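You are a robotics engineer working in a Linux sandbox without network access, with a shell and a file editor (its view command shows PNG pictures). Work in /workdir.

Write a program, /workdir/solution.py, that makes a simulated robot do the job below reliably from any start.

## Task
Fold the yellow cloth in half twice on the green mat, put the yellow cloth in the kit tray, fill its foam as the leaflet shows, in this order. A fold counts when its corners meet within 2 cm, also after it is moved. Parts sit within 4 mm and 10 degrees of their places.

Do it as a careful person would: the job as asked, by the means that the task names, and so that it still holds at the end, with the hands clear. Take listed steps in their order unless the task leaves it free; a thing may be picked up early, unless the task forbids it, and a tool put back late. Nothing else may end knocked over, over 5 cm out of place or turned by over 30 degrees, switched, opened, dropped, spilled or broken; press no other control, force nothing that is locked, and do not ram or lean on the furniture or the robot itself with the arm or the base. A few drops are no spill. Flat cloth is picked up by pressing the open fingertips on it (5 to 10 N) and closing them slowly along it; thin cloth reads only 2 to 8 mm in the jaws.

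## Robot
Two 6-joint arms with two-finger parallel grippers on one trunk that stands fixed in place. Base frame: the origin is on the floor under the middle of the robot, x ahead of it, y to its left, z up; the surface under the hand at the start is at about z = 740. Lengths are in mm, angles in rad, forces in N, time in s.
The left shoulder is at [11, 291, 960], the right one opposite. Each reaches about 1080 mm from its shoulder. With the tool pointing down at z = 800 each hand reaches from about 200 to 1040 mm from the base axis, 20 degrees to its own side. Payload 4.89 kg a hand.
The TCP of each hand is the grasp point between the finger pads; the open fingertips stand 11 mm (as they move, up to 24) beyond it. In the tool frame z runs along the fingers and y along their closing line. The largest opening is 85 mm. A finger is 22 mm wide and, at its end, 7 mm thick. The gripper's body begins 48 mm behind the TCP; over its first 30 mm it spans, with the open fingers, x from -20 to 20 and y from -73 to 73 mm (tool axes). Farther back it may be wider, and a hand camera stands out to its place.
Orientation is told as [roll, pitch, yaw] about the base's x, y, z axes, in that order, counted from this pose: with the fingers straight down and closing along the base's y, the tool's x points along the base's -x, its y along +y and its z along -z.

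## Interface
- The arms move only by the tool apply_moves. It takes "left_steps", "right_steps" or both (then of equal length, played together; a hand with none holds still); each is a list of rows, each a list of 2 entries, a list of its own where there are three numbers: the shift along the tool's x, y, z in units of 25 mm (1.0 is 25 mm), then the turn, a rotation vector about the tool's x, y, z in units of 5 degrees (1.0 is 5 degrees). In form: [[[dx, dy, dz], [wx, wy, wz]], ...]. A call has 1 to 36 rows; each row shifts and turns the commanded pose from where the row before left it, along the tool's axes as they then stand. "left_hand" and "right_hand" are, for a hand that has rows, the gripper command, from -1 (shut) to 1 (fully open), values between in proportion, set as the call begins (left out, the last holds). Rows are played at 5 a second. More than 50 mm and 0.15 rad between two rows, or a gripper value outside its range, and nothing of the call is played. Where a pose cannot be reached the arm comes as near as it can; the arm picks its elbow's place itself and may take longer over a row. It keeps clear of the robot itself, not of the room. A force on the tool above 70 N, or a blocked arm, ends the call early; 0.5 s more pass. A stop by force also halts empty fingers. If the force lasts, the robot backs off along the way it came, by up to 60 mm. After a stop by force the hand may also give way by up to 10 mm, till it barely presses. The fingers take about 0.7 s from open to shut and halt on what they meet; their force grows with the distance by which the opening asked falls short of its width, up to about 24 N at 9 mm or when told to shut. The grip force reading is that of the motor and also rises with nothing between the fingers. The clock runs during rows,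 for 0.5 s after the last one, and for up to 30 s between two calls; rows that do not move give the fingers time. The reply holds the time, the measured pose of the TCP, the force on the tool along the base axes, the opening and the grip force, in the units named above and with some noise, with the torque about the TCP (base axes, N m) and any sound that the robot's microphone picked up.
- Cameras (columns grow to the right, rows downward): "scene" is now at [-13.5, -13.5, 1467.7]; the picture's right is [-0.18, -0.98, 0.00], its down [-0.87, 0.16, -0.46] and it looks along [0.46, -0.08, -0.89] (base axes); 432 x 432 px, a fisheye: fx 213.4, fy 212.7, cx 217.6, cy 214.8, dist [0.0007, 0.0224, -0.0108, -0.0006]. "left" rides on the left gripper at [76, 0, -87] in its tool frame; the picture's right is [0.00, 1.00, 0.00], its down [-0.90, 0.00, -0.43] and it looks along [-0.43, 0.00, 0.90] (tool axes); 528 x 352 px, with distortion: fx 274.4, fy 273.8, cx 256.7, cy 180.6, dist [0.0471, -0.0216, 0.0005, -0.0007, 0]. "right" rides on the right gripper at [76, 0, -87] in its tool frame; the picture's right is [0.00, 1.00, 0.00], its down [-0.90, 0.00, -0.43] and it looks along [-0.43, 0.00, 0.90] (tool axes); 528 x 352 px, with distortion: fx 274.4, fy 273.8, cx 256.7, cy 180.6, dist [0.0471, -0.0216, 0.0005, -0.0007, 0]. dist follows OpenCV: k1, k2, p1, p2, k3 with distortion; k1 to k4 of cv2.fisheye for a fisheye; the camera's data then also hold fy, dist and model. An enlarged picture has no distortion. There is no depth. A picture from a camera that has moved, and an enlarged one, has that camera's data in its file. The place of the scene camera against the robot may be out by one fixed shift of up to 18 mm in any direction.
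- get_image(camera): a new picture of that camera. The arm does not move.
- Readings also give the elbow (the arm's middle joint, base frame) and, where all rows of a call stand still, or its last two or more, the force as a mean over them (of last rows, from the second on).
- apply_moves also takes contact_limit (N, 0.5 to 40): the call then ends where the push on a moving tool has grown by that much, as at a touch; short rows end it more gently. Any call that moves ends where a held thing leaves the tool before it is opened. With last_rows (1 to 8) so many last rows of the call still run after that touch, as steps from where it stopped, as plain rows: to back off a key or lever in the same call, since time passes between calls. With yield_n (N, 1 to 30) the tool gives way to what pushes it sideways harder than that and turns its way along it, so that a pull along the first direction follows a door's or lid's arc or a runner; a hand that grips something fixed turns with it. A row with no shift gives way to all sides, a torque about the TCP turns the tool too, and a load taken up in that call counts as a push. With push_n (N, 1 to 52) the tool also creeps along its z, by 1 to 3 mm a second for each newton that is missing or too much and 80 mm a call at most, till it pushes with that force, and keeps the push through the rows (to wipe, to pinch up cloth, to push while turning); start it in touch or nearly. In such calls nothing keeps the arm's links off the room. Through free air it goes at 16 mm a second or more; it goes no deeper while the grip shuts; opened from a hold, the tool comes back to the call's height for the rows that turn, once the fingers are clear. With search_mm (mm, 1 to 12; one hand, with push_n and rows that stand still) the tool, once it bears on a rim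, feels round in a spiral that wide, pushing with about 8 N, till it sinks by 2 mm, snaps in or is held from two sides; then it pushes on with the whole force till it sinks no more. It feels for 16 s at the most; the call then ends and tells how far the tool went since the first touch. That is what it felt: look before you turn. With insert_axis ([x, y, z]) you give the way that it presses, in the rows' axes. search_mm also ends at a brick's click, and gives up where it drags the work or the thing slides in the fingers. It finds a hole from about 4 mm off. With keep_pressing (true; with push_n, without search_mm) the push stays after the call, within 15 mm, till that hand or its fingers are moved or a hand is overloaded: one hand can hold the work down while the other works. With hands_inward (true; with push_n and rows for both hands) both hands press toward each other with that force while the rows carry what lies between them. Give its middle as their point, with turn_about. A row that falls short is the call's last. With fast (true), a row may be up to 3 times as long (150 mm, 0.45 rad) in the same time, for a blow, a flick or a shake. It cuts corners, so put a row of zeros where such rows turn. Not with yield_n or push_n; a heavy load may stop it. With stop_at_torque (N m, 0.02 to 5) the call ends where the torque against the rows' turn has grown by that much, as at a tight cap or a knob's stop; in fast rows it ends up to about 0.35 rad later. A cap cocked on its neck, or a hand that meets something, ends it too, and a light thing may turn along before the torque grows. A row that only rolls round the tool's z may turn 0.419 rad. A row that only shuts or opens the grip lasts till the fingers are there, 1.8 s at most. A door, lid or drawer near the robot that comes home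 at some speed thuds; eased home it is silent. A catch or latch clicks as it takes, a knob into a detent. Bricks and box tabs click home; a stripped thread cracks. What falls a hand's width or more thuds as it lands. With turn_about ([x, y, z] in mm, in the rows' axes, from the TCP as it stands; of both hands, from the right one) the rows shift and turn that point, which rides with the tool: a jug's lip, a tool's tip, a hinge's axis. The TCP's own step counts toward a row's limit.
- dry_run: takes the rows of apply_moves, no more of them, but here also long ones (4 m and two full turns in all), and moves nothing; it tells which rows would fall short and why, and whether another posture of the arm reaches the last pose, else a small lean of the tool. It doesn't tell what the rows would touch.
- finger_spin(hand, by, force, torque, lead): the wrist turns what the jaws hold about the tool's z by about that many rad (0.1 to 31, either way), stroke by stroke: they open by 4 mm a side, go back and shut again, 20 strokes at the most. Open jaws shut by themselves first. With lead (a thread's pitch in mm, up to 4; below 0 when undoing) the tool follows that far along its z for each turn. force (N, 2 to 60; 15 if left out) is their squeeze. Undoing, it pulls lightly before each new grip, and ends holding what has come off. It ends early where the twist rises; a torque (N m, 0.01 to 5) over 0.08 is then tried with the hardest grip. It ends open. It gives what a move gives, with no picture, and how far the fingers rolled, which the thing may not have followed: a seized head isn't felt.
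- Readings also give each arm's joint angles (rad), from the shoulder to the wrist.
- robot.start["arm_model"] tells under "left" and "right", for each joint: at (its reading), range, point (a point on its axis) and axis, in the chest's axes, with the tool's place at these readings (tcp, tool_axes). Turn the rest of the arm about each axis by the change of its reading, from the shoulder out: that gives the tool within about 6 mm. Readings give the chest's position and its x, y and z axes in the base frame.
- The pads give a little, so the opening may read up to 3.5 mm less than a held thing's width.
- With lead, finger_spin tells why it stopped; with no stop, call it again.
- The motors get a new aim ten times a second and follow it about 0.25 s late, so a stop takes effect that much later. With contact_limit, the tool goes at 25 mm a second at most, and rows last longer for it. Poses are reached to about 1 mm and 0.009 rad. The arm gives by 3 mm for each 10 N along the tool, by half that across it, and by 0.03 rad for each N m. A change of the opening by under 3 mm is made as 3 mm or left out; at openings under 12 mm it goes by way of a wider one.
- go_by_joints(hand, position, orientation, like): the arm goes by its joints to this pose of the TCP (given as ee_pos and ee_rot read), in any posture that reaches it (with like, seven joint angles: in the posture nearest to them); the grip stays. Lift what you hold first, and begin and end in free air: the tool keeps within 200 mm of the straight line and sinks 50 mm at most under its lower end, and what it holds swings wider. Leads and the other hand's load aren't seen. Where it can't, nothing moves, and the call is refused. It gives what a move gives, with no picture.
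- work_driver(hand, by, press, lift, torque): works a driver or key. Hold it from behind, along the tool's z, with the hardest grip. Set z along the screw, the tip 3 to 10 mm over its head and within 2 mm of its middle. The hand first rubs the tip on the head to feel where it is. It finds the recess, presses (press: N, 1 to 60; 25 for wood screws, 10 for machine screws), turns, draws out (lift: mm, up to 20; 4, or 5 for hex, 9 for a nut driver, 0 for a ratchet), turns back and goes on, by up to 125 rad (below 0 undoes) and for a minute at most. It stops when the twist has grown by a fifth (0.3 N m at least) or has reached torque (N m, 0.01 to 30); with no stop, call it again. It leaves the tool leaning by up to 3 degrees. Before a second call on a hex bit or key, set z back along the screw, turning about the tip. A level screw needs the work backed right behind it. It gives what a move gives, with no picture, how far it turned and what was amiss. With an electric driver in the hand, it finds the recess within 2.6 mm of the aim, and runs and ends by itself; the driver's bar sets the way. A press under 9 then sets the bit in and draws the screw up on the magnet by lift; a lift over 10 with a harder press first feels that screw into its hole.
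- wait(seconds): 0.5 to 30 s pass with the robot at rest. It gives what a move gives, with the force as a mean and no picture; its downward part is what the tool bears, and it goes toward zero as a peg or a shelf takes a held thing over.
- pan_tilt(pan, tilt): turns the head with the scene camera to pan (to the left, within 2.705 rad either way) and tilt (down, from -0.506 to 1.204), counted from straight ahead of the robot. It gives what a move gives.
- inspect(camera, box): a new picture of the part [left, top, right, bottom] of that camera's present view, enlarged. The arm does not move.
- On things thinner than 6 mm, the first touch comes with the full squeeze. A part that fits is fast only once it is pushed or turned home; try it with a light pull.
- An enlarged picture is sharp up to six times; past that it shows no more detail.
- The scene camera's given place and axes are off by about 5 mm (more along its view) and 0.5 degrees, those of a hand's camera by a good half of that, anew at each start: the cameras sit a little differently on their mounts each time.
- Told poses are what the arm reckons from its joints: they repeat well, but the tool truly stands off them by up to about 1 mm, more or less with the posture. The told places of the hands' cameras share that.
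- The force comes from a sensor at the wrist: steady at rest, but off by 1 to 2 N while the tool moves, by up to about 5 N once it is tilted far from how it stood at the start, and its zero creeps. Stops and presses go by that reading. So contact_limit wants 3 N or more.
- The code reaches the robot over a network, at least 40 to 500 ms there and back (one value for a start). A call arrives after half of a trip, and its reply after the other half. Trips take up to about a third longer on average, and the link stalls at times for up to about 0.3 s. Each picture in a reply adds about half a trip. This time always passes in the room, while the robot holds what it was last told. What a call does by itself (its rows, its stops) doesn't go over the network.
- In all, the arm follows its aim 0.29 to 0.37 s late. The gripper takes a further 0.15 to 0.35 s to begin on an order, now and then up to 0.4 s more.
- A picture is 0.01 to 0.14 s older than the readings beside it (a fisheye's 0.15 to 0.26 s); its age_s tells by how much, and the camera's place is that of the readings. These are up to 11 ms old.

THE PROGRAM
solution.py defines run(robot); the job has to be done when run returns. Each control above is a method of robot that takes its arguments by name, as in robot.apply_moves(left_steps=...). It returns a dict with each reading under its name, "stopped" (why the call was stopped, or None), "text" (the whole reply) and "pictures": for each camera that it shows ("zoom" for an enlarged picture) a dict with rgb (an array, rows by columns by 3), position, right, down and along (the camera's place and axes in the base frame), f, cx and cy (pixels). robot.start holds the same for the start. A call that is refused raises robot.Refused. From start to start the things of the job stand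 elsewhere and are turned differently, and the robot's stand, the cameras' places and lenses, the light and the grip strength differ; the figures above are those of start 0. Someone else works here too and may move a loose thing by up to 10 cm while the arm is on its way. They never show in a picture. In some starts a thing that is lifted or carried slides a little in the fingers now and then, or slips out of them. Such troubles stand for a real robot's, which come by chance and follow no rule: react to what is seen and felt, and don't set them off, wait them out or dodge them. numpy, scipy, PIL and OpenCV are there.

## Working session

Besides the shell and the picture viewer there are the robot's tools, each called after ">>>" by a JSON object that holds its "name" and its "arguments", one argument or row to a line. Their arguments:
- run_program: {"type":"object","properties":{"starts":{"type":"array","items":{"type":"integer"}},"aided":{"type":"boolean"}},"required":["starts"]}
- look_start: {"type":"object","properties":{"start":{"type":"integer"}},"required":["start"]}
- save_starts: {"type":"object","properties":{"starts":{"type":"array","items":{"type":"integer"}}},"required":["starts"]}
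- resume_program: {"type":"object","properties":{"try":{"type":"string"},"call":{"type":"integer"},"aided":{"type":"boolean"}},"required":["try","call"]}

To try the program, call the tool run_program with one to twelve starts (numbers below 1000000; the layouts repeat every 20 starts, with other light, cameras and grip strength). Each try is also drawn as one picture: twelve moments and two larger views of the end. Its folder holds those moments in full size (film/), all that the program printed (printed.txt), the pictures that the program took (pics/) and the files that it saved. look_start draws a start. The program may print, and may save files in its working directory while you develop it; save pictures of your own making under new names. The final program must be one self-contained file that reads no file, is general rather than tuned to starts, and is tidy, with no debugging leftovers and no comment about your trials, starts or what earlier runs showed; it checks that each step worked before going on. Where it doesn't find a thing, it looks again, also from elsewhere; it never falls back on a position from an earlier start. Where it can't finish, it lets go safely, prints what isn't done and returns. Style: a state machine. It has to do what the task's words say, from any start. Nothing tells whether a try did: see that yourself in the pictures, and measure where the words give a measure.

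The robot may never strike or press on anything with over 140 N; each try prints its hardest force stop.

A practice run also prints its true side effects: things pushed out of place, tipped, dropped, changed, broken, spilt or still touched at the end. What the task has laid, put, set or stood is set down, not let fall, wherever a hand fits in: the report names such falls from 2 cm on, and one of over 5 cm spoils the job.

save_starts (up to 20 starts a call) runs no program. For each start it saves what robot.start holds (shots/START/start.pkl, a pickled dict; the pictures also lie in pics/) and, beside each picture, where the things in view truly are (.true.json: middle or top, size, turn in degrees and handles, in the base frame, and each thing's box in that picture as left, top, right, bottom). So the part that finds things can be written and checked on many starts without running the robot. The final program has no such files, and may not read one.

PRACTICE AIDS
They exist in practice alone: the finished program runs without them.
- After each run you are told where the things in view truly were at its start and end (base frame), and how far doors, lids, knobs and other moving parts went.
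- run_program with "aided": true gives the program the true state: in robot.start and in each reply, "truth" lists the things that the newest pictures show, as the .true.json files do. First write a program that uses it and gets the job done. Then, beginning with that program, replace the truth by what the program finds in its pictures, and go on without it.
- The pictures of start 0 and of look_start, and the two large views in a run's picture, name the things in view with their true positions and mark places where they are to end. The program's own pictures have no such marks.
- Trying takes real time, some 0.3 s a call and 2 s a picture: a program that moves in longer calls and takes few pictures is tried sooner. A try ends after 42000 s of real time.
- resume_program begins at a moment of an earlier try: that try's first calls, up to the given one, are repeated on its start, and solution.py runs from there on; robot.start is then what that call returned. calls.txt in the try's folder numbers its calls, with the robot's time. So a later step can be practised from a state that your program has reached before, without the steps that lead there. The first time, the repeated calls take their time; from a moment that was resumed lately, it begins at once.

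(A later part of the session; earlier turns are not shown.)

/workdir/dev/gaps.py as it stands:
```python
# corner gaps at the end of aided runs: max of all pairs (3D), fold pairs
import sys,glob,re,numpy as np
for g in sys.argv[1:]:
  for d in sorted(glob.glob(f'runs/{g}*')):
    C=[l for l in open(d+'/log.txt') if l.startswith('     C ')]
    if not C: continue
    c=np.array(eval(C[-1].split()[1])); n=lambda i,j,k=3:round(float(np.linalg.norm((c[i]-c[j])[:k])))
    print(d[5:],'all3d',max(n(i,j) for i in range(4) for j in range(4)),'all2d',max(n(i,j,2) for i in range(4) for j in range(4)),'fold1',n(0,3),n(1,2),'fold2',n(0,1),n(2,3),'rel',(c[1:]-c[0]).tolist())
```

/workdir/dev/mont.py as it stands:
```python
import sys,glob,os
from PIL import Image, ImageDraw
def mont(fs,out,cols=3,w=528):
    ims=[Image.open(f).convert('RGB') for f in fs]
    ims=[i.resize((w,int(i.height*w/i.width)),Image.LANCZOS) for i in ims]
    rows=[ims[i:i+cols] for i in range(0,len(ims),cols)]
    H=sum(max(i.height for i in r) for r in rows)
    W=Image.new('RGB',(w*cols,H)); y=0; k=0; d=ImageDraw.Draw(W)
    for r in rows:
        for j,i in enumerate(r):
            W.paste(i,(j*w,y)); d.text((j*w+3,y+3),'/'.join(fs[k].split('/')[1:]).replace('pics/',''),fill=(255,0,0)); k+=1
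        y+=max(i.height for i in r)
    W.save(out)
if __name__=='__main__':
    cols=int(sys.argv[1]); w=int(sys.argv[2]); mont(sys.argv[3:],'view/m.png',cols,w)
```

>>> {"name": "run_program", "arguments": {
  "starts": [44,48,51,54,62,65,66,68,69,91,96,97],
  "aided": true
}}

```text
start 44: the program ran to its end; ended at 577 s after 309 calls; force stops 0; side effects: none; picture: runs/182_start44/film.png
truly, at the start (base frame, mm): yellow cloth middle [736.0, 213.0, 761.0], its own corners [[699.0, 258.0, 745.0], [664.0, 195.0, 745.0], [850.0, 216.0, 745.0], [798.0, 338.0, 745.0]], 30% lying open; green mat top [675.0, 180.0, 744.0], turned 90.0 degrees; kit tray top [580.0, -190.0, 744.0], turned -90.0 degrees; blue spray bottle middle [733.0, -427.0, 789.0], turned -82.0 degrees; red primer bottle middle [759.0, -358.0, 774.0], turned 19.0 degrees; green wax tube middle [562.0, -344.0, 780.0], turned -133.0 degrees; pocket squeegee middle [509.0, -345.0, 789.0], turned -90.0 degrees; felt block middle [659.0, -347.0, 770.0], turned -109.0 degrees; kit tray middle [630.0, -190.0, 755.0], turned -90.0 degrees; cleaning kit leaflet middle [911.0, -305.0, 873.0], turned -86.0 degrees
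truly, at the end (base frame, mm): yellow cloth middle [578.0, -183.0, 748.0], its own corners [[646.0, -113.0, 745.0], [645.0, -122.0, 750.0], [647.0, -107.0, 750.0], [642.0, -109.0, 748.0]], 26% lying open; green mat top [675.0, 180.0, 744.0], turned 90.0 degrees; kit tray top [580.0, -190.0, 744.0], turned -90.0 degrees; blue spray bottle middle [733.0, -427.0, 789.0], turned -82.0 degrees; red primer bottle middle [759.0, -358.0, 774.0], turned 19.0 degrees; green wax tube middle [562.0, -344.0, 780.0], turned -133.0 degrees; pocket squeegee middle [509.0, -345.0, 789.0], turned -90.0 degrees; felt block middle [659.0, -347.0, 770.0], turned -109.0 degrees; kit tray middle [630.0, -190.0, 755.0], turned -90.0 degrees; cleaning kit leaflet middle [911.0, -305.0, 873.0], turned -86.0 degrees; brush middle [530.0, 745.0, 749.0], turned -96.0 degrees; wax tin middle [430.0, 735.0, 748.0], turned -100.0 degrees
The kit is packed.

start 48: the program ran to its end; ended at 413 s after 221 calls; force stops 0; side effects: none; picture: runs/182_start48/film.png
truly, at the start (base frame, mm): yellow cloth middle [698.0, 249.0, 759.0], its own corners [[672.0, 286.0, 745.0], [611.0, 240.0, 745.0], [788.0, 169.0, 745.0], [808.0, 329.0, 745.0]], 37% lying open; green mat top [725.0, 130.0, 744.0], turned 90.0 degrees; kit tray top [630.0, -240.0, 744.0], turned -90.0 degrees; blue spray bottle middle [698.0, -439.0, 789.0], turned -10.0 degrees; red primer bottle middle [774.0, -457.0, 774.0], turned -23.0 degrees; green wax tube middle [704.0, -530.0, 780.0], turned -162.0 degrees; pocket squeegee middle [559.0, -395.0, 789.0], turned -90.0 degrees; felt block middle [633.0, -402.0, 770.0], turned 83.0 degrees; kit tray middle [680.0, -240.0, 755.0], turned -90.0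 degrees
truly, at the end (base frame, mm): yellow cloth middle [629.0, -243.0, 748.0], its own corners [[697.0, -174.0, 745.0], [703.0, -177.0, 749.0], [699.0, -170.0, 747.0], [696.0, -175.0, 747.0]], 26% lying open; green mat top [725.0, 130.0, 744.0], turned 90.0 degrees; kit tray top [630.0, -240.0, 744.0], turned -90.0 degrees; blue spray bottle middle [698.0, -439.0, 789.0], turned -10.0 degrees; red primer bottle middle [774.0, -457.0, 774.0], turned -23.0 degrees; green wax tube middle [704.0, -530.0, 780.0], turned -162.0 degrees; pocket squeegee middle [559.0, -395.0, 789.0], turned -90.0 degrees; felt block middle [633.0, -402.0, 770.0], turned 83.0 degrees; kit tray middle [680.0, -240.0, 755.0], turned -90.0 degrees; wax tin middle [480.0, 685.0, 748.0], turned -100.0 degrees; brush middle [580.0, 695.0, 749.0], turned -96.0 degrees; red pack middle [385.0, 695.0, 748.0], turned -87.0 degrees
The kit is packed.

start 51: the program ran to its end; ended at 472 s after 232 calls; force stops 0; side effects: none; picture: runs/182_start51/film.png
truly, at the start (base frame, mm): yellow cloth middle [712.0, 268.0, 760.0], its own corners [[697.0, 321.0, 745.0], [642.0, 253.0, 745.0], [825.0, 234.0, 745.0], [802.0, 373.0, 745.0]], 31% lying open; green mat top [725.0, 180.0, 744.0], turned 90.0 degrees; kit tray top [630.0, -190.0, 744.0], turned -90.0 degrees; blue spray bottle middle [753.0, -392.0, 789.0], turned 173.0 degrees; red primer bottle middle [735.0, -325.0, 774.0], turned 180.0 degrees; green wax tube middle [492.0, -222.0, 780.0], turned -61.0 degrees; pocket squeegee middle [559.0, -345.0, 789.0], turned -90.0 degrees; felt block middle [501.0, -461.0, 770.0], turned -5.0 degrees; kit tray middle [680.0, -190.0, 755.0], turned -90.0 degrees
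truly, at the end (base frame, mm): yellow cloth middle [625.0, -189.0, 748.0], its own corners [[692.0, -124.0, 745.0], [700.0, -126.0, 746.0], [697.0, -124.0, 746.0], [690.0, -120.0, 745.0]], 27% lying open; green mat top [725.0, 180.0, 744.0], turned 90.0 degrees; kit tray top [630.0, -190.0, 744.0], turned -90.0 degrees; blue spray bottle middle [753.0, -392.0, 789.0], turned 173.0 degrees; red primer bottle middle [735.0, -325.0, 774.0], turned 180.0 degrees; green wax tube middle [492.0, -222.0, 780.0], turned -61.0 degrees; pocket squeegee middle [559.0, -345.0, 789.0], turned -90.0 degrees; felt block middle [501.0, -461.0, 770.0], turned -5.0 degrees; kit tray middle [680.0, -190.0, 755.0], turned -90.0 degrees; wax tin middle [480.0, 735.0, 748.0], turned -100.0 degrees; brush middle [580.0, 745.0, 749.0], turned -96.0 degrees
The kit is packed.

start 54: the program ran to its end; ended at 1012 s after 537 calls; force stops 0; side effects: none; picture: runs/182_start54/film.png
truly, at the start (base frame, mm): yellow cloth middle [714.0, 109.0, 760.0], its own corners [[697.0, 148.0, 745.0], [634.0, 105.0, 745.0], [799.0, 46.0, 745.0], [840.0, 180.0, 751.0]], 30% lying open; green mat top [675.0, 80.0, 744.0], turned 90.0 degrees; kit tray top [580.0, -290.0, 744.0], turned -90.0 degrees; blue spray bottle middle [605.0, -432.0, 789.0], turned -65.0 degrees; red primer bottle middle [592.0, -530.0, 774.0], turned -5.0 degrees; green wax tube middle [385.0, -352.0, 780.0], turned -111.0 degrees; pocket squeegee middle [509.0, -445.0, 789.0], turned -90.0 degrees; felt block middle [701.0, -470.0, 770.0], turned -167.0 degrees; kit tray middle [630.0, -290.0, 755.0], turned -90.0 degrees; cleaning kit leaflet middle [908.0, -405.0, 873.0], turned -90.0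 degrees
truly, at the end (base frame, mm): yellow cloth middle [564.0, -292.0, 748.0], its own corners [[639.0, -228.0, 755.0], [637.0, -226.0, 755.0], [634.0, -223.0, 746.0], [634.0, -229.0, 745.0]], 27% lying open; green mat top [675.0, 80.0, 744.0], turned 90.0 degrees; kit tray top [580.0, -290.0, 744.0], turned -90.0 degrees; blue spray bottle middle [605.0, -432.0, 789.0], turned -65.0 degrees; red primer bottle middle [592.0, -530.0, 774.0], turned -5.0 degrees; green wax tube middle [385.0, -352.0, 780.0], turned -111.0 degrees; pocket squeegee middle [509.0, -445.0, 789.0], turned -90.0 degrees; felt block middle [701.0, -470.0, 770.0], turned -167.0 degrees; kit tray middle [630.0, -290.0, 755.0], turned -90.0 degrees; brush middle [530.0, 645.0, 749.0], turned -96.0 degrees; wax tin middle [430.0, 635.0, 748.0], turned -100.0 degrees; red pack middle [335.0, 645.0, 748.0], turned -87.0 degrees; cleaning kit leaflet middle [921.0, -420.0, 873.0], turned -92.0 degrees
stow: the cloth does not lie folded
The kit is packed.

start 62: the program ran to its end; ended at 633 s after 307 calls; force stops 0; side effects: none; picture: runs/182_start62/film.png
truly, at the start (base frame, mm): yellow cloth middle [790.0, 171.0, 758.0], its own corners [[770.0, 222.0, 749.0], [709.0, 186.0, 745.0], [861.0, 68.0, 745.0], [906.0, 219.0, 746.0]], 37% lying open; green mat top [725.0, 180.0, 744.0], turned 90.0 degrees; kit tray top [630.0, -190.0, 744.0], turned -90.0 degrees; blue spray bottle middle [625.0, -347.0, 789.0], turned 179.0 degrees; red primer bottle middle [770.0, -385.0, 774.0], turned 57.0 degrees; green wax tube middle [443.0, -239.0, 780.0], turned 16.0 degrees; pocket squeegee middle [559.0, -345.0, 789.0], turned -90.0 degrees; felt block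 middle [676.0, -472.0, 770.0], turned -126.0 degrees; kit tray middle [680.0, -190.0, 755.0], turned -90.0 degrees
truly, at the end (base frame, mm): yellow cloth middle [624.0, -195.0, 748.0], its own corners [[697.0, -135.0, 745.0], [694.0, -127.0, 749.0], [694.0, -122.0, 746.0], [693.0, -125.0, 745.0]], 27% lying open; green mat top [725.0, 180.0, 744.0], turned 90.0 degrees; kit tray top [630.0, -190.0, 744.0], turned -90.0 degrees; blue spray bottle middle [625.0, -347.0, 789.0], turned 179.0 degrees; red primer bottle middle [770.0, -385.0, 774.0], turned 57.0 degrees; green wax tube middle [443.0, -239.0, 780.0], turned 16.0 degrees; pocket squeegee middle [559.0, -345.0, 789.0], turned -90.0 degrees; felt block middle [676.0, -472.0, 770.0], turned -126.0 degrees; kit tray middle [680.0, -190.0, 755.0], turned -90.0 degrees; wax tin middle [480.0, 735.0, 748.0], turned -100.0 degrees; brush middle [580.0, 745.0, 749.0], turned -96.0 degrees
The kit is packed.

start 65: the program ran to its end; ended at 386 s after 214 calls; force stops 0; side effects: none; picture: runs/182_start65/film.png
truly, at the start (base frame, mm): yellow cloth middle [641.0, 194.0, 760.0], its own corners [[595.0, 226.0, 758.0], [568.0, 159.0, 745.0], [759.0, 144.0, 745.0], [742.0, 298.0, 747.0]], 32% lying open; green mat top [675.0, 180.0, 744.0], turned 90.0 degrees; kit tray top [580.0, -190.0, 744.0], turned -90.0 degrees; blue spray bottle middle [681.0, -410.0, 789.0], turned -118.0 degrees; red primer bottle middle [617.0, -355.0, 774.0], turned 105.0 degrees; green wax tube middle [765.0, -371.0, 780.0], turned 141.0 degrees; pocket squeegee middle [509.0, -345.0, 789.0], turned -90.0 degrees; felt block middle [577.0, -460.0, 770.0], turned -22.0 degrees; kit tray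 middle [630.0, -190.0, 755.0], turned -90.0 degrees
truly, at the end (base frame, mm): yellow cloth middle [574.0, -192.0, 748.0], its own corners [[645.0, -130.0, 745.0], [645.0, -123.0, 747.0], [642.0, -120.0, 746.0], [642.0, -122.0, 745.0]], 26% lying open; green mat top [675.0, 180.0, 744.0], turned 90.0 degrees; kit tray top [580.0, -190.0, 744.0], turned -90.0 degrees; blue spray bottle middle [681.0, -410.0, 789.0], turned -118.0 degrees; red primer bottle middle [617.0, -355.0, 774.0], turned 105.0 degrees; green wax tube middle [765.0, -371.0, 780.0], turned 141.0 degrees; pocket squeegee middle [509.0, -345.0, 789.0], turned -90.0 degrees; felt block middle [577.0, -460.0, 770.0], turned -22.0 degrees; kit tray middle [630.0, -190.0, 755.0], turned -90.0 degrees; cleaning kit leaflet middle [919.0, -301.0, 873.0], turned -91.0 degrees; brush middle [530.0, 745.0, 749.0], turned -96.0 degrees; wax tin middle [430.0, 735.0, 748.0], turned -100.0 degrees
The kit is packed.

start 66: the program ran to its end; ended at 523 s after 232 calls; force stops 0; side effects: none; picture: runs/182_start66/film.png
truly, at the start (base frame, mm): yellow cloth middle [854.0, 152.0, 758.0], its own corners [[821.0, 198.0, 749.0], [773.0, 145.0, 745.0], [957.0, 91.0, 745.0], [954.0, 240.0, 747.0]], 35% lying open; green mat top [775.0, 80.0, 744.0], turned 90.0 degrees; kit tray top [680.0, -290.0, 744.0], turned -90.0 degrees; blue spray bottle middle [806.0, -470.0, 789.0], turned -100.0 degrees; red primer bottle middle [874.0, -468.0, 774.0], turned 58.0 degrees; green wax tube middle [722.0, -473.0, 780.0], turned -132.0 degrees; pocket squeegee middle [609.0, -445.0, 789.0], turned -90.0 degrees; felt block middle [862.0, -530.0, 770.0], turned -168.0 degrees
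truly, at the end (base frame, mm): yellow cloth middle [676.0, -295.0, 748.0], its own corners [[744.0, -228.0, 745.0], [749.0, -229.0, 747.0], [746.0, -224.0, 747.0], [742.0, -224.0, 746.0]], 27% lying open; green mat top [775.0, 80.0, 744.0], turned 90.0 degrees; kit tray top [680.0, -290.0, 744.0], turned -90.0 degrees; blue spray bottle middle [806.0, -470.0, 789.0], turned -100.0 degrees; red primer bottle middle [874.0, -468.0, 774.0], turned 58.0 degrees; green wax tube middle [722.0, -473.0, 780.0], turned -132.0 degrees; pocket squeegee middle [609.0, -445.0, 789.0], turned -90.0 degrees; wax tin middle [530.0, 635.0, 748.0], turned -100.0 degrees; kit tray middle [730.0, -290.0, 755.0], turned -90.0 degrees; red pack middle [435.0, 645.0, 748.0], turned -87.0 degrees; brush middle [630.0, 645.0, 749.0], turned -96.0 degrees; mailer right inner wall middle [490.0, 746.0, 741.0], turned to 0.0 degrees (shut 90.0, open 0.0)
truly, parts that move: mailer right inner wall turns from 90 (shut) to 0 (open) degrees: 0 at the start, 0 to 0 on the way, 0 at the end
The kit is packed.

start 68: the program ran to its end; ended at 664 s after 324 calls; force stops 0; side effects: none; picture: runs/182_start68/film.png
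truly, at the start (base frame, mm): yellow cloth middle [698.0, 249.0, 759.0], its own corners [[672.0, 286.0, 745.0], [611.0, 240.0, 745.0], [788.0, 169.0, 745.0], [808.0, 329.0, 745.0]], 37% lying open; green mat top [725.0, 130.0, 744.0], turned 90.0 degrees; kit tray top [630.0, -240.0, 744.0], turned -90.0 degrees; blue spray bottle middle [698.0, -439.0, 789.0], turned -10.0 degrees; red primer bottle middle [774.0, -457.0, 774.0], turned -23.0 degrees; green wax tube middle [704.0, -530.0, 780.0], turned -162.0 degrees; pocket squeegee middle [559.0, -395.0, 789.0], turned -90.0 degrees; felt block middle [633.0, -402.0, 770.0], turned 83.0 degrees; kit tray middle [680.0, -240.0, 755.0], turned -90.0 degrees
truly, at the end (base frame, mm): yellow cloth middle [627.0, -241.0, 748.0], its own corners [[697.0, -176.0, 745.0], [699.0, -176.0, 749.0], [697.0, -171.0, 747.0], [696.0, -171.0, 745.0]], 26% lying open; green mat top [725.0, 130.0, 744.0], turned 90.0 degrees; kit tray top [630.0, -240.0, 744.0], turned -90.0 degrees; blue spray bottle middle [698.0, -439.0, 789.0], turned -10.0 degrees; red primer bottle middle [774.0, -457.0, 774.0], turned -23.0 degrees; green wax tube middle [704.0, -530.0, 780.0], turned -162.0 degrees; pocket squeegee middle [559.0, -395.0, 789.0], turned -90.0 degrees; felt block middle [633.0, -402.0, 770.0], turned 83.0 degrees; kit tray middle [680.0, -240.0, 755.0], turned -90.0 degrees; wax tin middle [480.0, 685.0, 748.0], turned -100.0 degrees; brush middle [580.0, 695.0, 749.0], turned -96.0 degrees; red pack middle [385.0, 695.0, 748.0], turned -87.0 degrees
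The kit is packed.

start 69: the program ran to its end; ended at 741 s after 384 calls; force stops 0; side effects: none; picture: runs/182_start69/film.png
truly, at the start (base frame, mm): yellow cloth middle [674.0, 271.0, 758.0], its own corners [[657.0, 314.0, 748.0], [591.0, 285.0, 745.0], [753.0, 163.0, 745.0], [802.0, 311.0, 745.0]], 33% lying open; green mat top [675.0, 180.0, 744.0], turned 90.0 degrees; kit tray top [580.0, -190.0, 744.0], turned -90.0 degrees; blue spray bottle middle [605.0, -358.0, 789.0], turned -51.0 degrees; red primer bottle middle [350.0, -285.0, 774.0], turned 3.0 degrees; green wax tube middle [674.0, -349.0, 780.0], turned 54.0 degrees; pocket squeegee middle [509.0, -345.0, 789.0], turned -90.0 degrees; felt block middle [663.0, -451.0, 770.0], turned -61.0 degrees; cleaning kit leaflet middle [897.0, -355.0, 873.0], turned -91.0 degrees; kit tray middle [630.0, -190.0, 755.0], turned -90.0 degrees
truly, at the end (base frame, mm): yellow cloth middle [573.0, -195.0, 748.0], its own corners [[647.0, -126.0, 750.0], [648.0, -129.0, 746.0], [645.0, -135.0, 745.0], [647.0, -127.0, 751.0]], 26% lying open; green mat top [675.0, 180.0, 744.0], turned 90.0 degrees; kit tray top [580.0, -190.0, 744.0], turned -90.0 degrees; blue spray bottle middle [605.0, -358.0, 789.0], turned -51.0 degrees; red primer bottle middle [350.0, -285.0, 774.0], turned 3.0 degrees; green wax tube middle [674.0, -349.0, 780.0], turned 54.0 degrees; pocket squeegee middle [509.0, -345.0, 789.0], turned -90.0 degrees; felt block middle [663.0, -451.0, 770.0], turned -61.0 degrees; kit tray middle [630.0, -190.0, 755.0], turned -90.0 degrees; cleaning kit leaflet middle [897.0, -355.0, 873.0], turned -91.0 degrees; brush middle [530.0, 745.0, 749.0], turned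 -96.0 degrees; wax tin middle [430.0, 735.0, 748.0], turned -100.0 degrees
fold_twice: the cloth does not lie folded
The kit is packed.

start 91: the program ran to its end; ended at 418 s after 229 calls; force stops 0; side effects: none; picture: runs/182_start91/film.png
truly, at the start (base frame, mm): yellow cloth middle [712.0, 268.0, 760.0], its own corners [[697.0, 321.0, 745.0], [642.0, 253.0, 745.0], [825.0, 234.0, 745.0], [802.0, 373.0, 745.0]], 31% lying open; green mat top [725.0, 180.0, 744.0], turned 90.0 degrees; kit tray top [630.0, -190.0, 744.0], turned -90.0 degrees; blue spray bottle middle [753.0, -392.0, 789.0], turned 173.0 degrees; red primer bottle middle [735.0, -325.0, 774.0], turned 180.0 degrees; green wax tube middle [492.0, -222.0, 780.0], turned -61.0 degrees; pocket squeegee middle [559.0, -345.0, 789.0], turned -90.0 degrees; felt block middle [501.0, -461.0, 770.0], turned -5.0 degrees; kit tray middle [680.0, -190.0, 755.0], turned -90.0 degrees; cleaning kit leaflet middle [947.0, -314.0, 873.0], turned -89.0 degrees
truly, at the end (base frame, mm): yellow cloth middle [628.0, -190.0, 748.0], its own corners [[699.0, -122.0, 745.0], [700.0, -124.0, 748.0], [697.0, -121.0, 746.0], [695.0, -117.0, 745.0]], 25% lying open; green mat top [725.0, 180.0, 744.0], turned 90.0 degrees; kit tray top [630.0, -190.0, 744.0], turned -90.0 degrees; blue spray bottle middle [753.0, -392.0, 789.0], turned 173.0 degrees; red primer bottle middle [735.0, -325.0, 774.0], turned 180.0 degrees; green wax tube middle [492.0, -222.0, 780.0], turned -61.0 degrees; pocket squeegee middle [559.0, -345.0, 789.0], turned -90.0 degrees; felt block middle [501.0, -461.0, 770.0], turned -5.0 degrees; kit tray middle [680.0, -190.0, 755.0], turned -90.0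 degrees; wax tin middle [480.0, 735.0, 748.0], turned -100.0 degrees; brush middle [580.0, 745.0, 749.0], turned -96.0 degrees
The kit is packed.

start 96: the program ran to its end; ended at 565 s after 286 calls; force stops 0; side effects: none; picture: runs/182_start96/film.png
truly, at the start (base frame, mm): yellow cloth middle [672.0, 248.0, 761.0], its own corners [[585.0, 332.0, 750.0], [595.0, 262.0, 745.0], [746.0, 146.0, 746.0], [799.0, 307.0, 746.0]], 31% lying open; green mat top [725.0, 180.0, 744.0], turned 90.0 degrees; kit tray top [630.0, -190.0, 744.0], turned -90.0 degrees; blue spray bottle middle [810.0, -337.0, 789.0], turned 128.0 degrees; red primer bottle middle [773.0, -403.0, 774.0], turned 47.0 degrees; green wax tube middle [622.0, -375.0, 780.0], turned -115.0 degrees; pocket squeegee middle [559.0, -345.0, 789.0], turned -90.0 degrees; felt block middle [704.0, -355.0, 770.0], turned -51.0 degrees; kit tray middle [680.0, -190.0, 755.0], turned -90.0 degrees
truly, at the end (base frame, mm): yellow cloth middle [624.0, -192.0, 748.0], its own corners [[697.0, -129.0, 745.0], [694.0, -125.0, 750.0], [694.0, -120.0, 748.0], [695.0, -123.0, 746.0]], 26% lying open; green mat top [725.0, 180.0, 744.0], turned 90.0 degrees; kit tray top [630.0, -190.0, 744.0], turned -90.0 degrees; blue spray bottle middle [810.0, -337.0, 789.0], turned 128.0 degrees; red primer bottle middle [773.0, -403.0, 774.0], turned 47.0 degrees; green wax tube middle [622.0, -375.0, 780.0], turned -115.0 degrees; pocket squeegee middle [559.0, -345.0, 789.0], turned -90.0 degrees; felt block middle [704.0, -355.0, 770.0], turned -51.0 degrees; kit tray middle [680.0, -190.0, 755.0], turned -90.0 degrees; wax tin middle [480.0, 735.0, 748.0], turned -100.0 degrees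; brush middle [580.0, 745.0, 749.0], turned -96.0 degrees
The kit is packed.

start 97: the program ran to its end; ended at 488 s after 225 calls; force stops 0; side effects: none; picture: runs/182_start97/film.png
truly, at the start (base frame, mm): yellow cloth middle [732.0, 137.0, 756.0], its own corners [[721.0, 175.0, 745.0], [654.0, 143.0, 745.0], [838.0, 77.0, 745.0], [859.0, 221.0, 745.0]], 36% lying open; green mat top [675.0, 130.0, 744.0], turned 90.0 degrees; kit tray top [580.0, -240.0, 744.0], turned -90.0 degrees; blue spray bottle middle [757.0, -463.0, 789.0], turned 79.0 degrees; red primer bottle middle [721.0, -408.0, 774.0], turned -75.0 degrees; green wax tube middle [643.0, -397.0, 780.0], turned 21.0 degrees; pocket squeegee middle [509.0, -395.0, 789.0], turned -90.0 degrees; felt block middle [614.0, -513.0, 770.0], turned -19.0 degrees; kit tray middle [630.0, -240.0, 755.0], turned -90.0 degrees
truly, at the end (base frame, mm): yellow cloth middle [576.0, -243.0, 748.0], its own corners [[647.0, -177.0, 745.0], [650.0, -177.0, 747.0], [645.0, -173.0, 747.0], [644.0, -172.0, 745.0]], 27% lying open; green mat top [675.0, 130.0, 744.0], turned 90.0 degrees; kit tray top [580.0, -240.0, 744.0], turned -90.0 degrees; blue spray bottle middle [757.0, -463.0, 789.0], turned 79.0 degrees; red primer bottle middle [721.0, -408.0, 774.0], turned -75.0 degrees; green wax tube middle [643.0, -397.0, 780.0], turned 21.0 degrees; pocket squeegee middle [509.0, -395.0, 789.0], turned -90.0 degrees; felt block middle [614.0, -513.0, 770.0], turned -19.0 degrees; kit tray middle [630.0, -240.0, 755.0], turned -90.0 degrees; brush middle [530.0, 695.0, 749.0], turned -96.0 degrees; wax tin middle [430.0, 685.0, 748.0], turned -100.0 degrees; red pack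 middle [335.0, 695.0, 748.0], turned -87.0 degrees; cleaning kit leaflet middle [926.0, -372.0, 873.0], turned -90.0 degrees
The kit is packed.
```

```bash
cd /workdir; python3 dev/gaps.py 182; cat > dev/pats.py <<'EOF'
import sys,glob,re
for d in sorted(glob.glob(f'runs/{sys.argv[1]}*')):
    o=[]
    for l in open(d+'/res.txt'):
        sp=re.search(r'sp (\d+)',l); sp=sp and sp[1]
        if 'gap seen' in l: o.append(f"{sp}({float(l.split()[3]):.0f})")
        elif 'patted' in l: o.append('p'+sp)
        elif ' pat ' in l: o.append('F%.0f'%float(re.search(r'\[(.*?)\]',l)[1].split()[2]))
        elif 'STATE stow' in l: o.append('|')
        elif 'FAIL' in l: o.append('FAIL')
    print(d[-2:],*o)
EOF
python3 dev/pats.py 182; grep -B14 FAIL runs/182_start54/res.txt | cut -c1-170; grep -B14 FAIL runs/182_start69/res.txt | cut -c1-170
```

```text
182_start44 all3d 15 all2d 15 fold1 6 15 fold2 10 6 rel [[-1, -9, 5], [1, 6, 5], [-4, 4, 3]]
182_start48 all3d 8 all2d 8 fold1 2 8 fold2 8 6 rel [[6, -3, 4], [2, 4, 2], [-1, -1, 2]]
182_start51 all3d 12 all2d 12 fold1 4 4 fold2 8 8 rel [[8, -2, 1], [5, 0, 1], [-2, 4, 0]]
182_start54 all3d 11 all2d 7 fold1 11 10 fold2 3 6 rel [[-2, 2, 0], [-5, 5, -9], [-5, -1, -10]]
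182_start62 all3d 13 all2d 13 fold1 11 6 fold2 9 3 rel [[-3, 8, 4], [-3, 13, 1], [-4, 10, 0]]
182_start65 all3d 10 all2d 10 fold1 9 4 fold2 7 2 rel [[0, 7, 2], [-3, 10, 1], [-3, 8, 0]]
182_start66 all3d 9 all2d 9 fold1 5 6 fold2 5 4 rel [[5, -1, 2], [2, 4, 2], [-2, 4, 1]]
182_start68 all3d 7 all2d 6 fold1 5 6 fold2 4 2 rel [[2, 0, 4], [0, 5, 2], [-1, 5, 0]]
182_start69 all3d 10 all2d 9 fold1 1 7 fold2 5 10 rel [[1, -3, -4], [-2, -9, -5], [0, -1, 1]]
182_start91 all3d 9 all2d 9 fold1 6 5 fold2 4 5 rel [[1, -2, 3], [-2, 1, 1], [-4, 5, 0]]
182_start96 all3d 10 all2d 9 fold1 6 5 fold2 7 4 rel [[-3, 4, 5], [-3, 9, 3], [-2, 6, 1]]
182_start97 all3d 8 all2d 8 fold1 6 6 fold2 4 2 rel [[3, 0, 2], [-2, 4, 2], [-3, 5, 0]]
44 21(22) F3 p19 9(10) | 18(15) F2 p17 15(15) F2 p13 15(16) F2 p13 15(16)
48 16(17) F3 p17 13(9) | 8(9) F4 p8 8(7)
51 34(20) F2 p36 30(8) | 19(13) F3 p16 12(5)
54 19(22) F3 p19 26(20) F3 p27 29(10) | 31(15) F3 p31 33(8) FAIL 19(18) F4 p18 14(9) | 12(12) F2 p13 11(9)
62 10(10) F2 p10 5(3) | 14(14) F3 p13 13(5)
65 10(10) F3 p9 7(3) | 11(6) F3 p11 10(6)
66 26(22) F4 p22 13(8) | 14(9) F3 p13 9(5)
68 18(19) F3 p18 11(9) | 10(8) F4 p9 7(5)
69 47(30) F3 p48 FAIL 9(12) F8 p9 10(2) | 10(11) F3 p10 10(5)
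91 21(23) F2 p19 8(11) | 13(12) F3 p13 9(7)
96 15(16) F3 p13 7(6) | 11(1) F2 p10 10(1)
97 12(15) F2 p11 7(6) | 11(8) F3 p12 8(4)
193   pressed {'left': 5.4, 'right': 7.2}
204   shut [4.4, 2.4] [[662,197,745],[643,213,748],[644,221,745],[662,198,750]] top 771 sp 30
206   behind 0.649 1.0 [4.4, 2.4]
212 look 23415 [158. 161.] 0.45835649967193604 [[661,194,745],[642,208,748],[644,220,745],[661,195,750]] top 767 sp 31
216   gap seen 14.7 [[661,194,745],[642,208,748],[644,220,745],[661,195,750]] top 767 sp 31
218   pat 3.7 [-0.3  0.8  3.1] [[661,194,745],[643,209,746],[644,220,745],[662,195,747]] top 767 sp 31
219   patted [[661,194,745],[642,209,748],[644,220,745],[661,195,750]] top 767 sp 31
223   drawn 32.0 3.3 [ 0.2 -0.7  3.1] [[661,194,745],[642,217,747],[644,222,745],[661,195,749]] top 765 sp 33
227 look 23505 [158. 162.] 0.0 [[661,194,745],[646,215,747],[644,222,745],[661,195,749]] top 764 sp 33
231   gap seen 7.8 [[661,194,745],[646,215,747],[644,222,745],[661,195,749]] top 764 sp 33
236   pressed {'left': 5.8, 'right': 7.2}
247   shut [0.0, 2.4] [[661,194,745],[644,211,747],[644,222,745],[661,195,749]] top 771 sp 33
249   behind 0.926 1.0 [0.0, 2.4]
255 look 25382 [183. 168.] 13.3 [[661,193,745],[606,228,748],[614,235,745],[660,194,750]] top 768 sp 65
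255 FAIL stow the cloth does not lie folded
103   take {'left': (3.7, 3.3), 'right': (1.9, 25.8)} [[475,288,745],[526,-1,745],[784,47,757],[729,328,745]] top 765 sp 392
107   hangs [2.2, 1.9] [[768,263,758],[765,-24,757],[785,-20,763],[767,261,778]] top 903 sp 287
108   laid [[659,267,745],[663,-24,754],[662,-20,760],[645,265,747]] top 770 sp 291
108 STATE fold_twice [[659,267,745],[663,-24,754],[662,-20,760],[645,265,747]] top 770 sp 291
119   met [4.4, 1.9] [[660,266,745],[665,229,752],[641,210,756],[647,270,745]] top 769 sp 61
125   zipped [4.4, 2.2] [[660,266,745],[664,230,752],[640,209,754],[646,271,745]] top 771 sp 63
129   hangs [4.1, 2.2] [[776,260,757],[790,240,766],[779,237,764],[767,272,779]] top 908 sp 41
130   laid [[662,264,745],[664,237,761],[659,240,754],[642,276,745]] top 783 sp 48
143 look 23311 [159. 166.] -2.2 [[662,264,745],[664,239,758],[659,240,750],[639,277,745]] top 766 sp 47
147   gap seen 30.3 [[662,264,745],[664,239,758],[659,240,750],[639,277,745]] top 766 sp 47
149   pat 4.0 [0.2 0.  3.2] [[662,264,746],[665,236,748],[660,238,746],[639,277,745]] top 765 sp 49
150   patted [[662,264,745],[665,237,752],[661,238,748],[639,277,745]] top 765 sp 48
155   drawn 42.3 3.8 [ 0.5 -2.9  5.5] [[662,264,745],[663,265,747],[661,267,747],[638,277,746]] top 770 sp 28
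159 look 24229 [155. 176.] -0.5672683715820312 [[663,264,746],[666,275,748],[663,282,745],[634,305,745]] top 767 sp 50
159 FAIL fold_twice the cloth does not lie folded
```

```bash
cd /workdir; sed -n '/fold_once/,/STATE stow/p' runs/182_start51/res.txt | cut -c1-150; sed -n '/fold_once/,/STATE stow/p' runs/182_start54/res.txt | head -24| cut -c1-150; python3 dev/mont.py 4 380 $(ls runs/182_start51/o*_gap.png | head -3) $(ls runs/182_start54/o*_gap.png | head -5)
```

```text
103 STATE fold_once [[552,362,745],[537,71,745],[814,48,750],[848,330,745]] top 756 sp 409
108   pressed {'left': 1.6, 'right': 1.2}
115   take {'left': (2.5, 19.9), 'right': (2.0, 20.0)} [[566,364,745],[544,76,745],[805,52,751],[833,339,745]] top 761 sp 393
119   hangs [2.5, 2.0] [[819,258,758],[809,-22,760],[831,-30,764],[824,256,762]] top 903 sp 288
120   laid [[713,259,745],[708,-27,754],[709,-28,758],[713,257,747]] top 767 sp 287
120 STATE fold_twice [[713,259,745],[708,-27,754],[709,-28,758],[713,257,747]] top 767 sp 287
133   met [5.2, 2.0] [[713,259,745],[709,228,749],[697,209,761],[712,257,747]] top 774 sp 55
141   zipped [4.0, 2.5] [[711,260,745],[706,229,748],[696,212,760],[710,259,747]] top 773 sp 52
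145   hangs [4.0, 2.5] [[817,263,758],[833,246,770],[824,228,767],[819,263,759]] top 906 sp 37
146   laid [[709,261,745],[708,238,749],[702,228,748],[709,261,747]] top 773 sp 34
157 look 22980 [161. 152.] -0.6160659790039062 [[709,261,745],[707,238,749],[701,228,748],[708,261,747]] top 765 sp 34
161   gap seen 19.8 [[709,261,745],[707,238,749],[701,228,748],[708,261,747]] top 765 sp 34
163   pat 4.1 [-0.1 -0.6  2.4] [[709,261,745],[705,235,747],[700,227,747],[708,261,747]] top 762 sp 35
164   patted [[709,261,745],[705,235,748],[700,226,748],[708,261,747]] top 762 sp 36
168   drawn 32.0 4.1 [-0.2  0.8  3.4] [[709,261,745],[708,252,748],[698,231,748],[706,262,746]] top 765 sp 32
172 look 23317 [159. 154.] -2.3 [[709,261,745],[710,250,746],[700,234,748],[707,263,746]] top 762 sp 30
176   gap seen 7.8 [[709,261,745],[710,250,746],[700,234,748],[707,263,746]] top 762 sp 30
176 STATE stow [[709,261,745],[710,250,746],[700,234,748],[707,263,746]] top 762 sp 30
92 STATE fold_once [[457,244,744],[509,-45,745],[779,-6,763],[748,275,746]] top 763 sp 408
98   pressed {'left': 1.9, 'right': 1.2}
105   take {'left': (2.4, 31.0), 'right': (2.0, 29.7)} [[468,249,746],[516,-41,745],[768,-3,763],[733,281,747]] top 763 sp 392
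109   hangs [2.4, 2.0] [[769,199,757],[750,-78,763],[790,-88,772],[777,193,767]] top 903 sp 288
110   laid [[666,196,745],[646,-86,754],[653,-88,765],[662,190,749]] top 767 sp 285
110 STATE fold_twice [[666,196,745],[646,-86,754],[653,-88,765],[662,190,749]] top 767 sp 285
121   met [4.0, 2.0] [[664,196,745],[656,181,749],[655,198,748],[657,194,747]] top 774 sp 17
131   zipped [4.4, 2.4] [[664,197,745],[653,183,749],[651,199,748],[657,194,747]] top 780 sp 18
135   hangs [4.4, 2.4] [[774,198,758],[787,188,776],[783,208,775],[780,200,761]] top 911 sp 24
136   laid [[662,197,745],[650,185,753],[647,205,747],[661,198,749]] top 783 sp 21
147 look 23238 [158. 159.] 1.8 [[662,197,745],[647,188,752],[647,206,747],[661,198,749]] top 764 sp 19
151   gap seen 22.3 [[662,197,745],[647,188,752],[647,206,747],[661,198,749]] top 764 sp 19
153   pat 4.7 [-0.3  0.4  3.3] [[662,197,745],[651,190,748],[647,207,749],[661,198,747]] top 764 sp 18
154   patted [[662,197,745],[650,189,751],[647,207,747],[661,198,749]] top 764 sp 19
158   drawn 34.3 4.0 [-0.5 -1.2  4. ] [[662,197,745],[649,204,754],[643,213,745],[662,199,750]] top 766 sp 25
162 look 23428 [157. 163.] 1.9 [[662,197,745],[651,204,755],[646,218,747],[662,199,750]] top 766 sp 26
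166   gap seen 19.7 [[662,197,745],[651,204,755],[646,218,747],[662,199,750]] top 766 sp 26
168   pat 4.0 [-0.4  0.7  3. ] [[662,197,745],[652,204,747],[646,219,745],[662,199,746]] top 766 sp 27
169   patted [[662,197,745],[651,204,749],[646,219,745],[662,199,750]] top 766 sp 27
173   drawn 32.0 3.7 [0.1 0.9 3.7] [[662,197,745],[651,213,747],[648,220,745],[662,199,750]] top 764 sp 27
177 look 23370 [156. 160.] 1.9 [[662,197,745],[650,212,746],[646,221,745],[662,199,750]] top 763 sp 29
181   gap seen 10.0 [[662,197,745],[650,212,746],[646,221,745],[662,199,750]] top 763 sp 29
181 STATE stow [[662,197,745],[650,212,746],[646,221,745],[662,199,750]] top 763 sp 29
409 STATE fold_once [[455,-130,741],[749,-126,745],[747,164,745],[456,163,741]] top 752 sp 414
```

View /workdir/view/m.png

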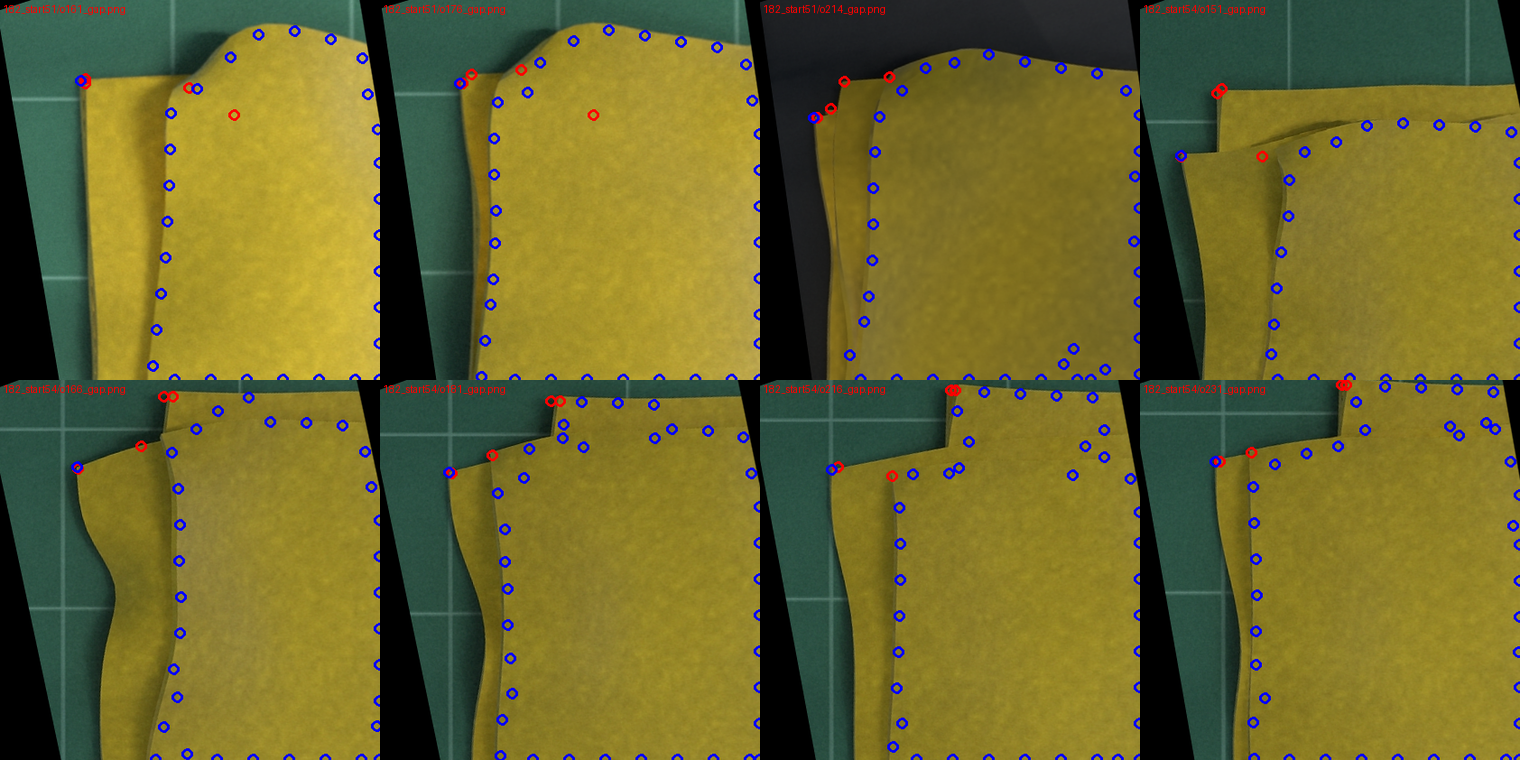

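```bash
cd /workdir && cat dev/t_gap6.py; sed -n 1,88p src/30_eyes.py; sed -n 60,127p src/10_geometry.py
```

```text
import sys,pickle,numpy as np
sys.path[:0]=['/workdir']
from solution import *
D=[]
for n,rgb,seen,origin,C in pickle.load(open('data/gaps5.pkl','rb')):
    p=Plan.__new__(Plan); p.rgb,p.seen,p.origin,p.step=rgb.astype(np.float32),seen,origin,0.2; D.append((n,p,C))
def measure(plan,k,sx=6,sy=1.5,line=False,yaw=0):
    cloth = yellow(plan.rgb) & plan.seen
    outlines = plan.outlines(cloth, 400)
    grey = np.log(plan.rgb[..., :2].sum(2) + 20)
    any_edge = np.hypot(*slopes(cv2.GaussianBlur(grey, (0, 0), 2)))
    side_edge = np.abs(slopes(cv2.GaussianBlur(grey, (0, 0), 1.5, sigmaY=6))[0])
    hem=slopes(cv2.GaussianBlur(grey, (0, 0), sx, sigmaY=sy))[1]
    if line: hem=slopes(hem)[1]
    hem=np.abs(hem)
    smooth = cloth & (any_edge < 3.5 * np.median(any_edge[cloth])) & (side_edge < 5 * np.median(side_edge[cloth])) & (hem<k*np.median(hem[cloth]))
    m=cv2.morphologyEx(np.uint8(smooth), cv2.MORPH_OPEN, disc(31)); tops = plan.outlines(m, 200)
    corner = Frame(extreme(outlines[0], heading(yaw + 60)), yaw)
    return (np.linalg.norm(corner.local(tops[0]) * (1.2, 1), axis=1).min() - 1.5 if tops else 99),smooth
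if __name__=='__main__':
    V=[(99,),(5,),(4,),(5,6,1.2,True),(4.5,8,1.2,True),(6,6,1.0,True)]
    R=[]
    for n,p,C in D:
        top=C[1 if C[1,2]>=C[0,2] else 0]; out=extreme(C[:,:2],heading(60))
        r=[norm(top[:2]-out),max(norm(a[:2]-b[:2]) for a in C for b in C)]+[measure(p,*v)[0] for v in V]; R.append(r)
        if np.ptp(r[2:])>3 or abs(r[0]-r[2])>7: print(n,*np.round(r).astype(int),(C[1:]-C[0]).astype(int).tolist())
    R=np.array(R); e=R[:,2:]-R[:,:1]; print(len(R),e.mean(0).round(1),e.std(0).round(1))
# ----------------------------------------------------------------- cameras

def project(picture, points):
    """Pixels of base-frame points."""
    ray = np.asarray(points, float) - picture["position"]
    depth = ray @ picture["along"]
    ahead = depth > 1
    depth = np.where(ahead, depth, 1.0)
    x, y = ray @ picture["right"] / depth, ray @ picture["down"] / depth
    if picture.get("model") == "fisheye":
        radius = np.hypot(x, y) + 1e-9
        angle = np.arctan(radius)
        gain = angle * np.polyval([*picture["dist"][::-1], 1.0], angle ** 2) / radius
        x, y = x * gain, y * gain
    elif "dist" in picture:
        k1, k2, p1, p2, k3 = picture["dist"]
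        r2 = np.minimum(x * x + y * y, 2.0)
        gain = np.polyval([k3, k2, k1, 1.0], r2)
        x, y = (x * gain + 2 * p1 * x * y + p2 * (r2 + 2 * x * x),
                y * gain + p1 * (r2 + 2 * y * y) + 2 * p2 * x * y)
    column = np.where(ahead, picture["cx"] + picture["f"] * x, -1e4)
    return np.stack([column, picture["cy"] + picture.get("fy", picture["f"]) * y], -1)


def sample(picture, points):
    """The colours that a picture shows at a grid of base-frame points, and which of them it shows at all."""
    pixels = project(picture, points).astype(np.float32)
    height, width = picture["rgb"].shape[:2]
    seen = ((pixels >= 0) & (pixels <= (width - 1, height - 1))).all(-1)
    if "fingers" in picture:
        aside, below = picture["fingers"] * picture["f"]
        seen &= (np.abs(pixels[..., 0] - picture["cx"]) < aside) | (pixels[..., 1] - picture["cy"] < below)
    return cv2.remap(picture["rgb"].astype(np.float32), pixels, None, cv2.INTER_LINEAR), seen


class Plan:
    """A picture redrawn to scale on a level plane: rows run along x, columns along y."""

    def __init__(self, picture, centre, half, z, step=1.0):
        self.step = step
        self.origin = np.asarray(centre[:2], float) - half
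        line = np.arange(int(2 * half / step) + 1) * step
        grid = np.broadcast_arrays(self.origin[0] + line[:, None], self.origin[1] + line[None, :], z)
        self.rgb, self.seen = sample(picture, np.stack(grid, -1))

    def points(self, cells):
        """Base-frame x, y of (column, row) cells."""
        return self.origin + np.asarray(cells, float).reshape(-1, 2)[:, ::-1] * self.step

    def outlines(self, mask, least_area):
        """Outlines of a mask's patches, the largest first."""
        contours, _ = cv2.findContours(mask.astype(np.uint8), cv2.RETR_EXTERNAL, cv2.CHAIN_APPROX_NONE)
        outlines = sorted(map(self.points, contours), key=area, reverse=True)
        return [outline for outline in outlines if area(outline) > least_area]


def channels(rgb, blur=1.0):
    return cv2.split(cv2.GaussianBlur(rgb.astype(np.float32), (0, 0), blur) + 1)


def slopes(image):
    return [cv2.Sobel(image, cv2.CV_32F, order, 1 - order, scale=0.125) for order in (1, 0)]


def disc(diameter):
    return cv2.getStructuringElement(cv2.MORPH_ELLIPSE, (diameter, diameter))


def yellow(rgb):
    r, g, b = channels(rgb)
    return (r > 0.85 * g) & (r < 1.55 * g) & (b < 0.66 * g) & (g > 25)


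def mat_green(rgb):
    r, g, b = channels(rgb, 2.0)
    return (g > 1.3 * r) & (g > 1.05 * b) & (g > 25)


def tray_dark(rgb):
    r, g, b = channels(rgb, 2.0)
    dark = (g < 0.6 * np.percentile(g, 90)) & (g > 2) & (np.maximum(g, b) < 1.45 * r)
    return cv2.morphologyEx(np.uint8(dark & ~mat_green(rgb)), cv2.MORPH_OPEN, disc(75))


class Eyes:
    """Pictures, those of the hand cameras corrected for how each sits on its mount."""

    CAMERA = vec(76, 0, -87 - TIP)      # from the fingertips, in the tool's axes
def heading(degrees):
    return vec(np.cos(np.radians(degrees)), np.sin(np.radians(degrees)))


def bearing(v):
    return float(np.degrees(np.arctan2(v[1], v[0])))


def left_of(v):
    return vec(-v[1], v[0])


def wrap(angle, period=360.0):
    return (angle + period / 2) % period - period / 2


def tool(yaw=0.0, pitch=0.0):
    """Tool axes; with no yaw the hand camera is on the robot's side of the fingers."""
    return Rotation.from_euler("yz", [pitch, yaw], degrees=True).as_matrix() @ TOOL_DOWN


def leaned(axes, toward, degrees):
    """Tool axes with the wrist leaned over in a level direction."""
    return Rotation.from_rotvec(at(left_of(unit(toward)), 0) * np.radians(degrees)).as_matrix() @ axes


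def room(balls, others):
    """The least room between two sets of balls, each in rows of x, y, z, radius."""
    return (np.linalg.norm(balls[:, None, :3] - others[:, :3], axis=2) - balls[:, None, 3] - others[:, 3]).min()


class Frame:
    """A place on the table with a direction ahead."""

    def __init__(self, origin, yaw):
        self.origin, self.yaw = np.asarray(origin, float), yaw
        self.ahead, self.left = heading(yaw), heading(yaw + 90)

    def point(self, ahead, left):
        return self.origin + ahead * self.ahead + left * self.left

    def moved(self, ahead, left=0.0, turn=0.0):
        return Frame(self.point(ahead, left), self.yaw + turn)

    def local(self, points):
        return (points - self.origin) @ np.stack([self.ahead, self.left], 1)


def area(outline):
    return cv2.contourArea(outline.astype(np.float32))


def centroid(outline):
    moments = cv2.moments(outline.astype(np.float32))
    return vec(moments["m10"], moments["m01"]) / moments["m00"]


def extreme(outline, direction):
    return outline[np.argmax(outline @ direction)]


def box(outline, yaw=0.0):
    """The smallest rectangle round an outline: its frame, turned nearest to yaw, and its size."""
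    centre, _, angle = cv2.minAreaRect(outline.astype(np.float32))
    frame = Frame(centre, yaw + wrap(angle - yaw, 90))
    return frame, np.ptp(frame.local(outline), axis=0)
```

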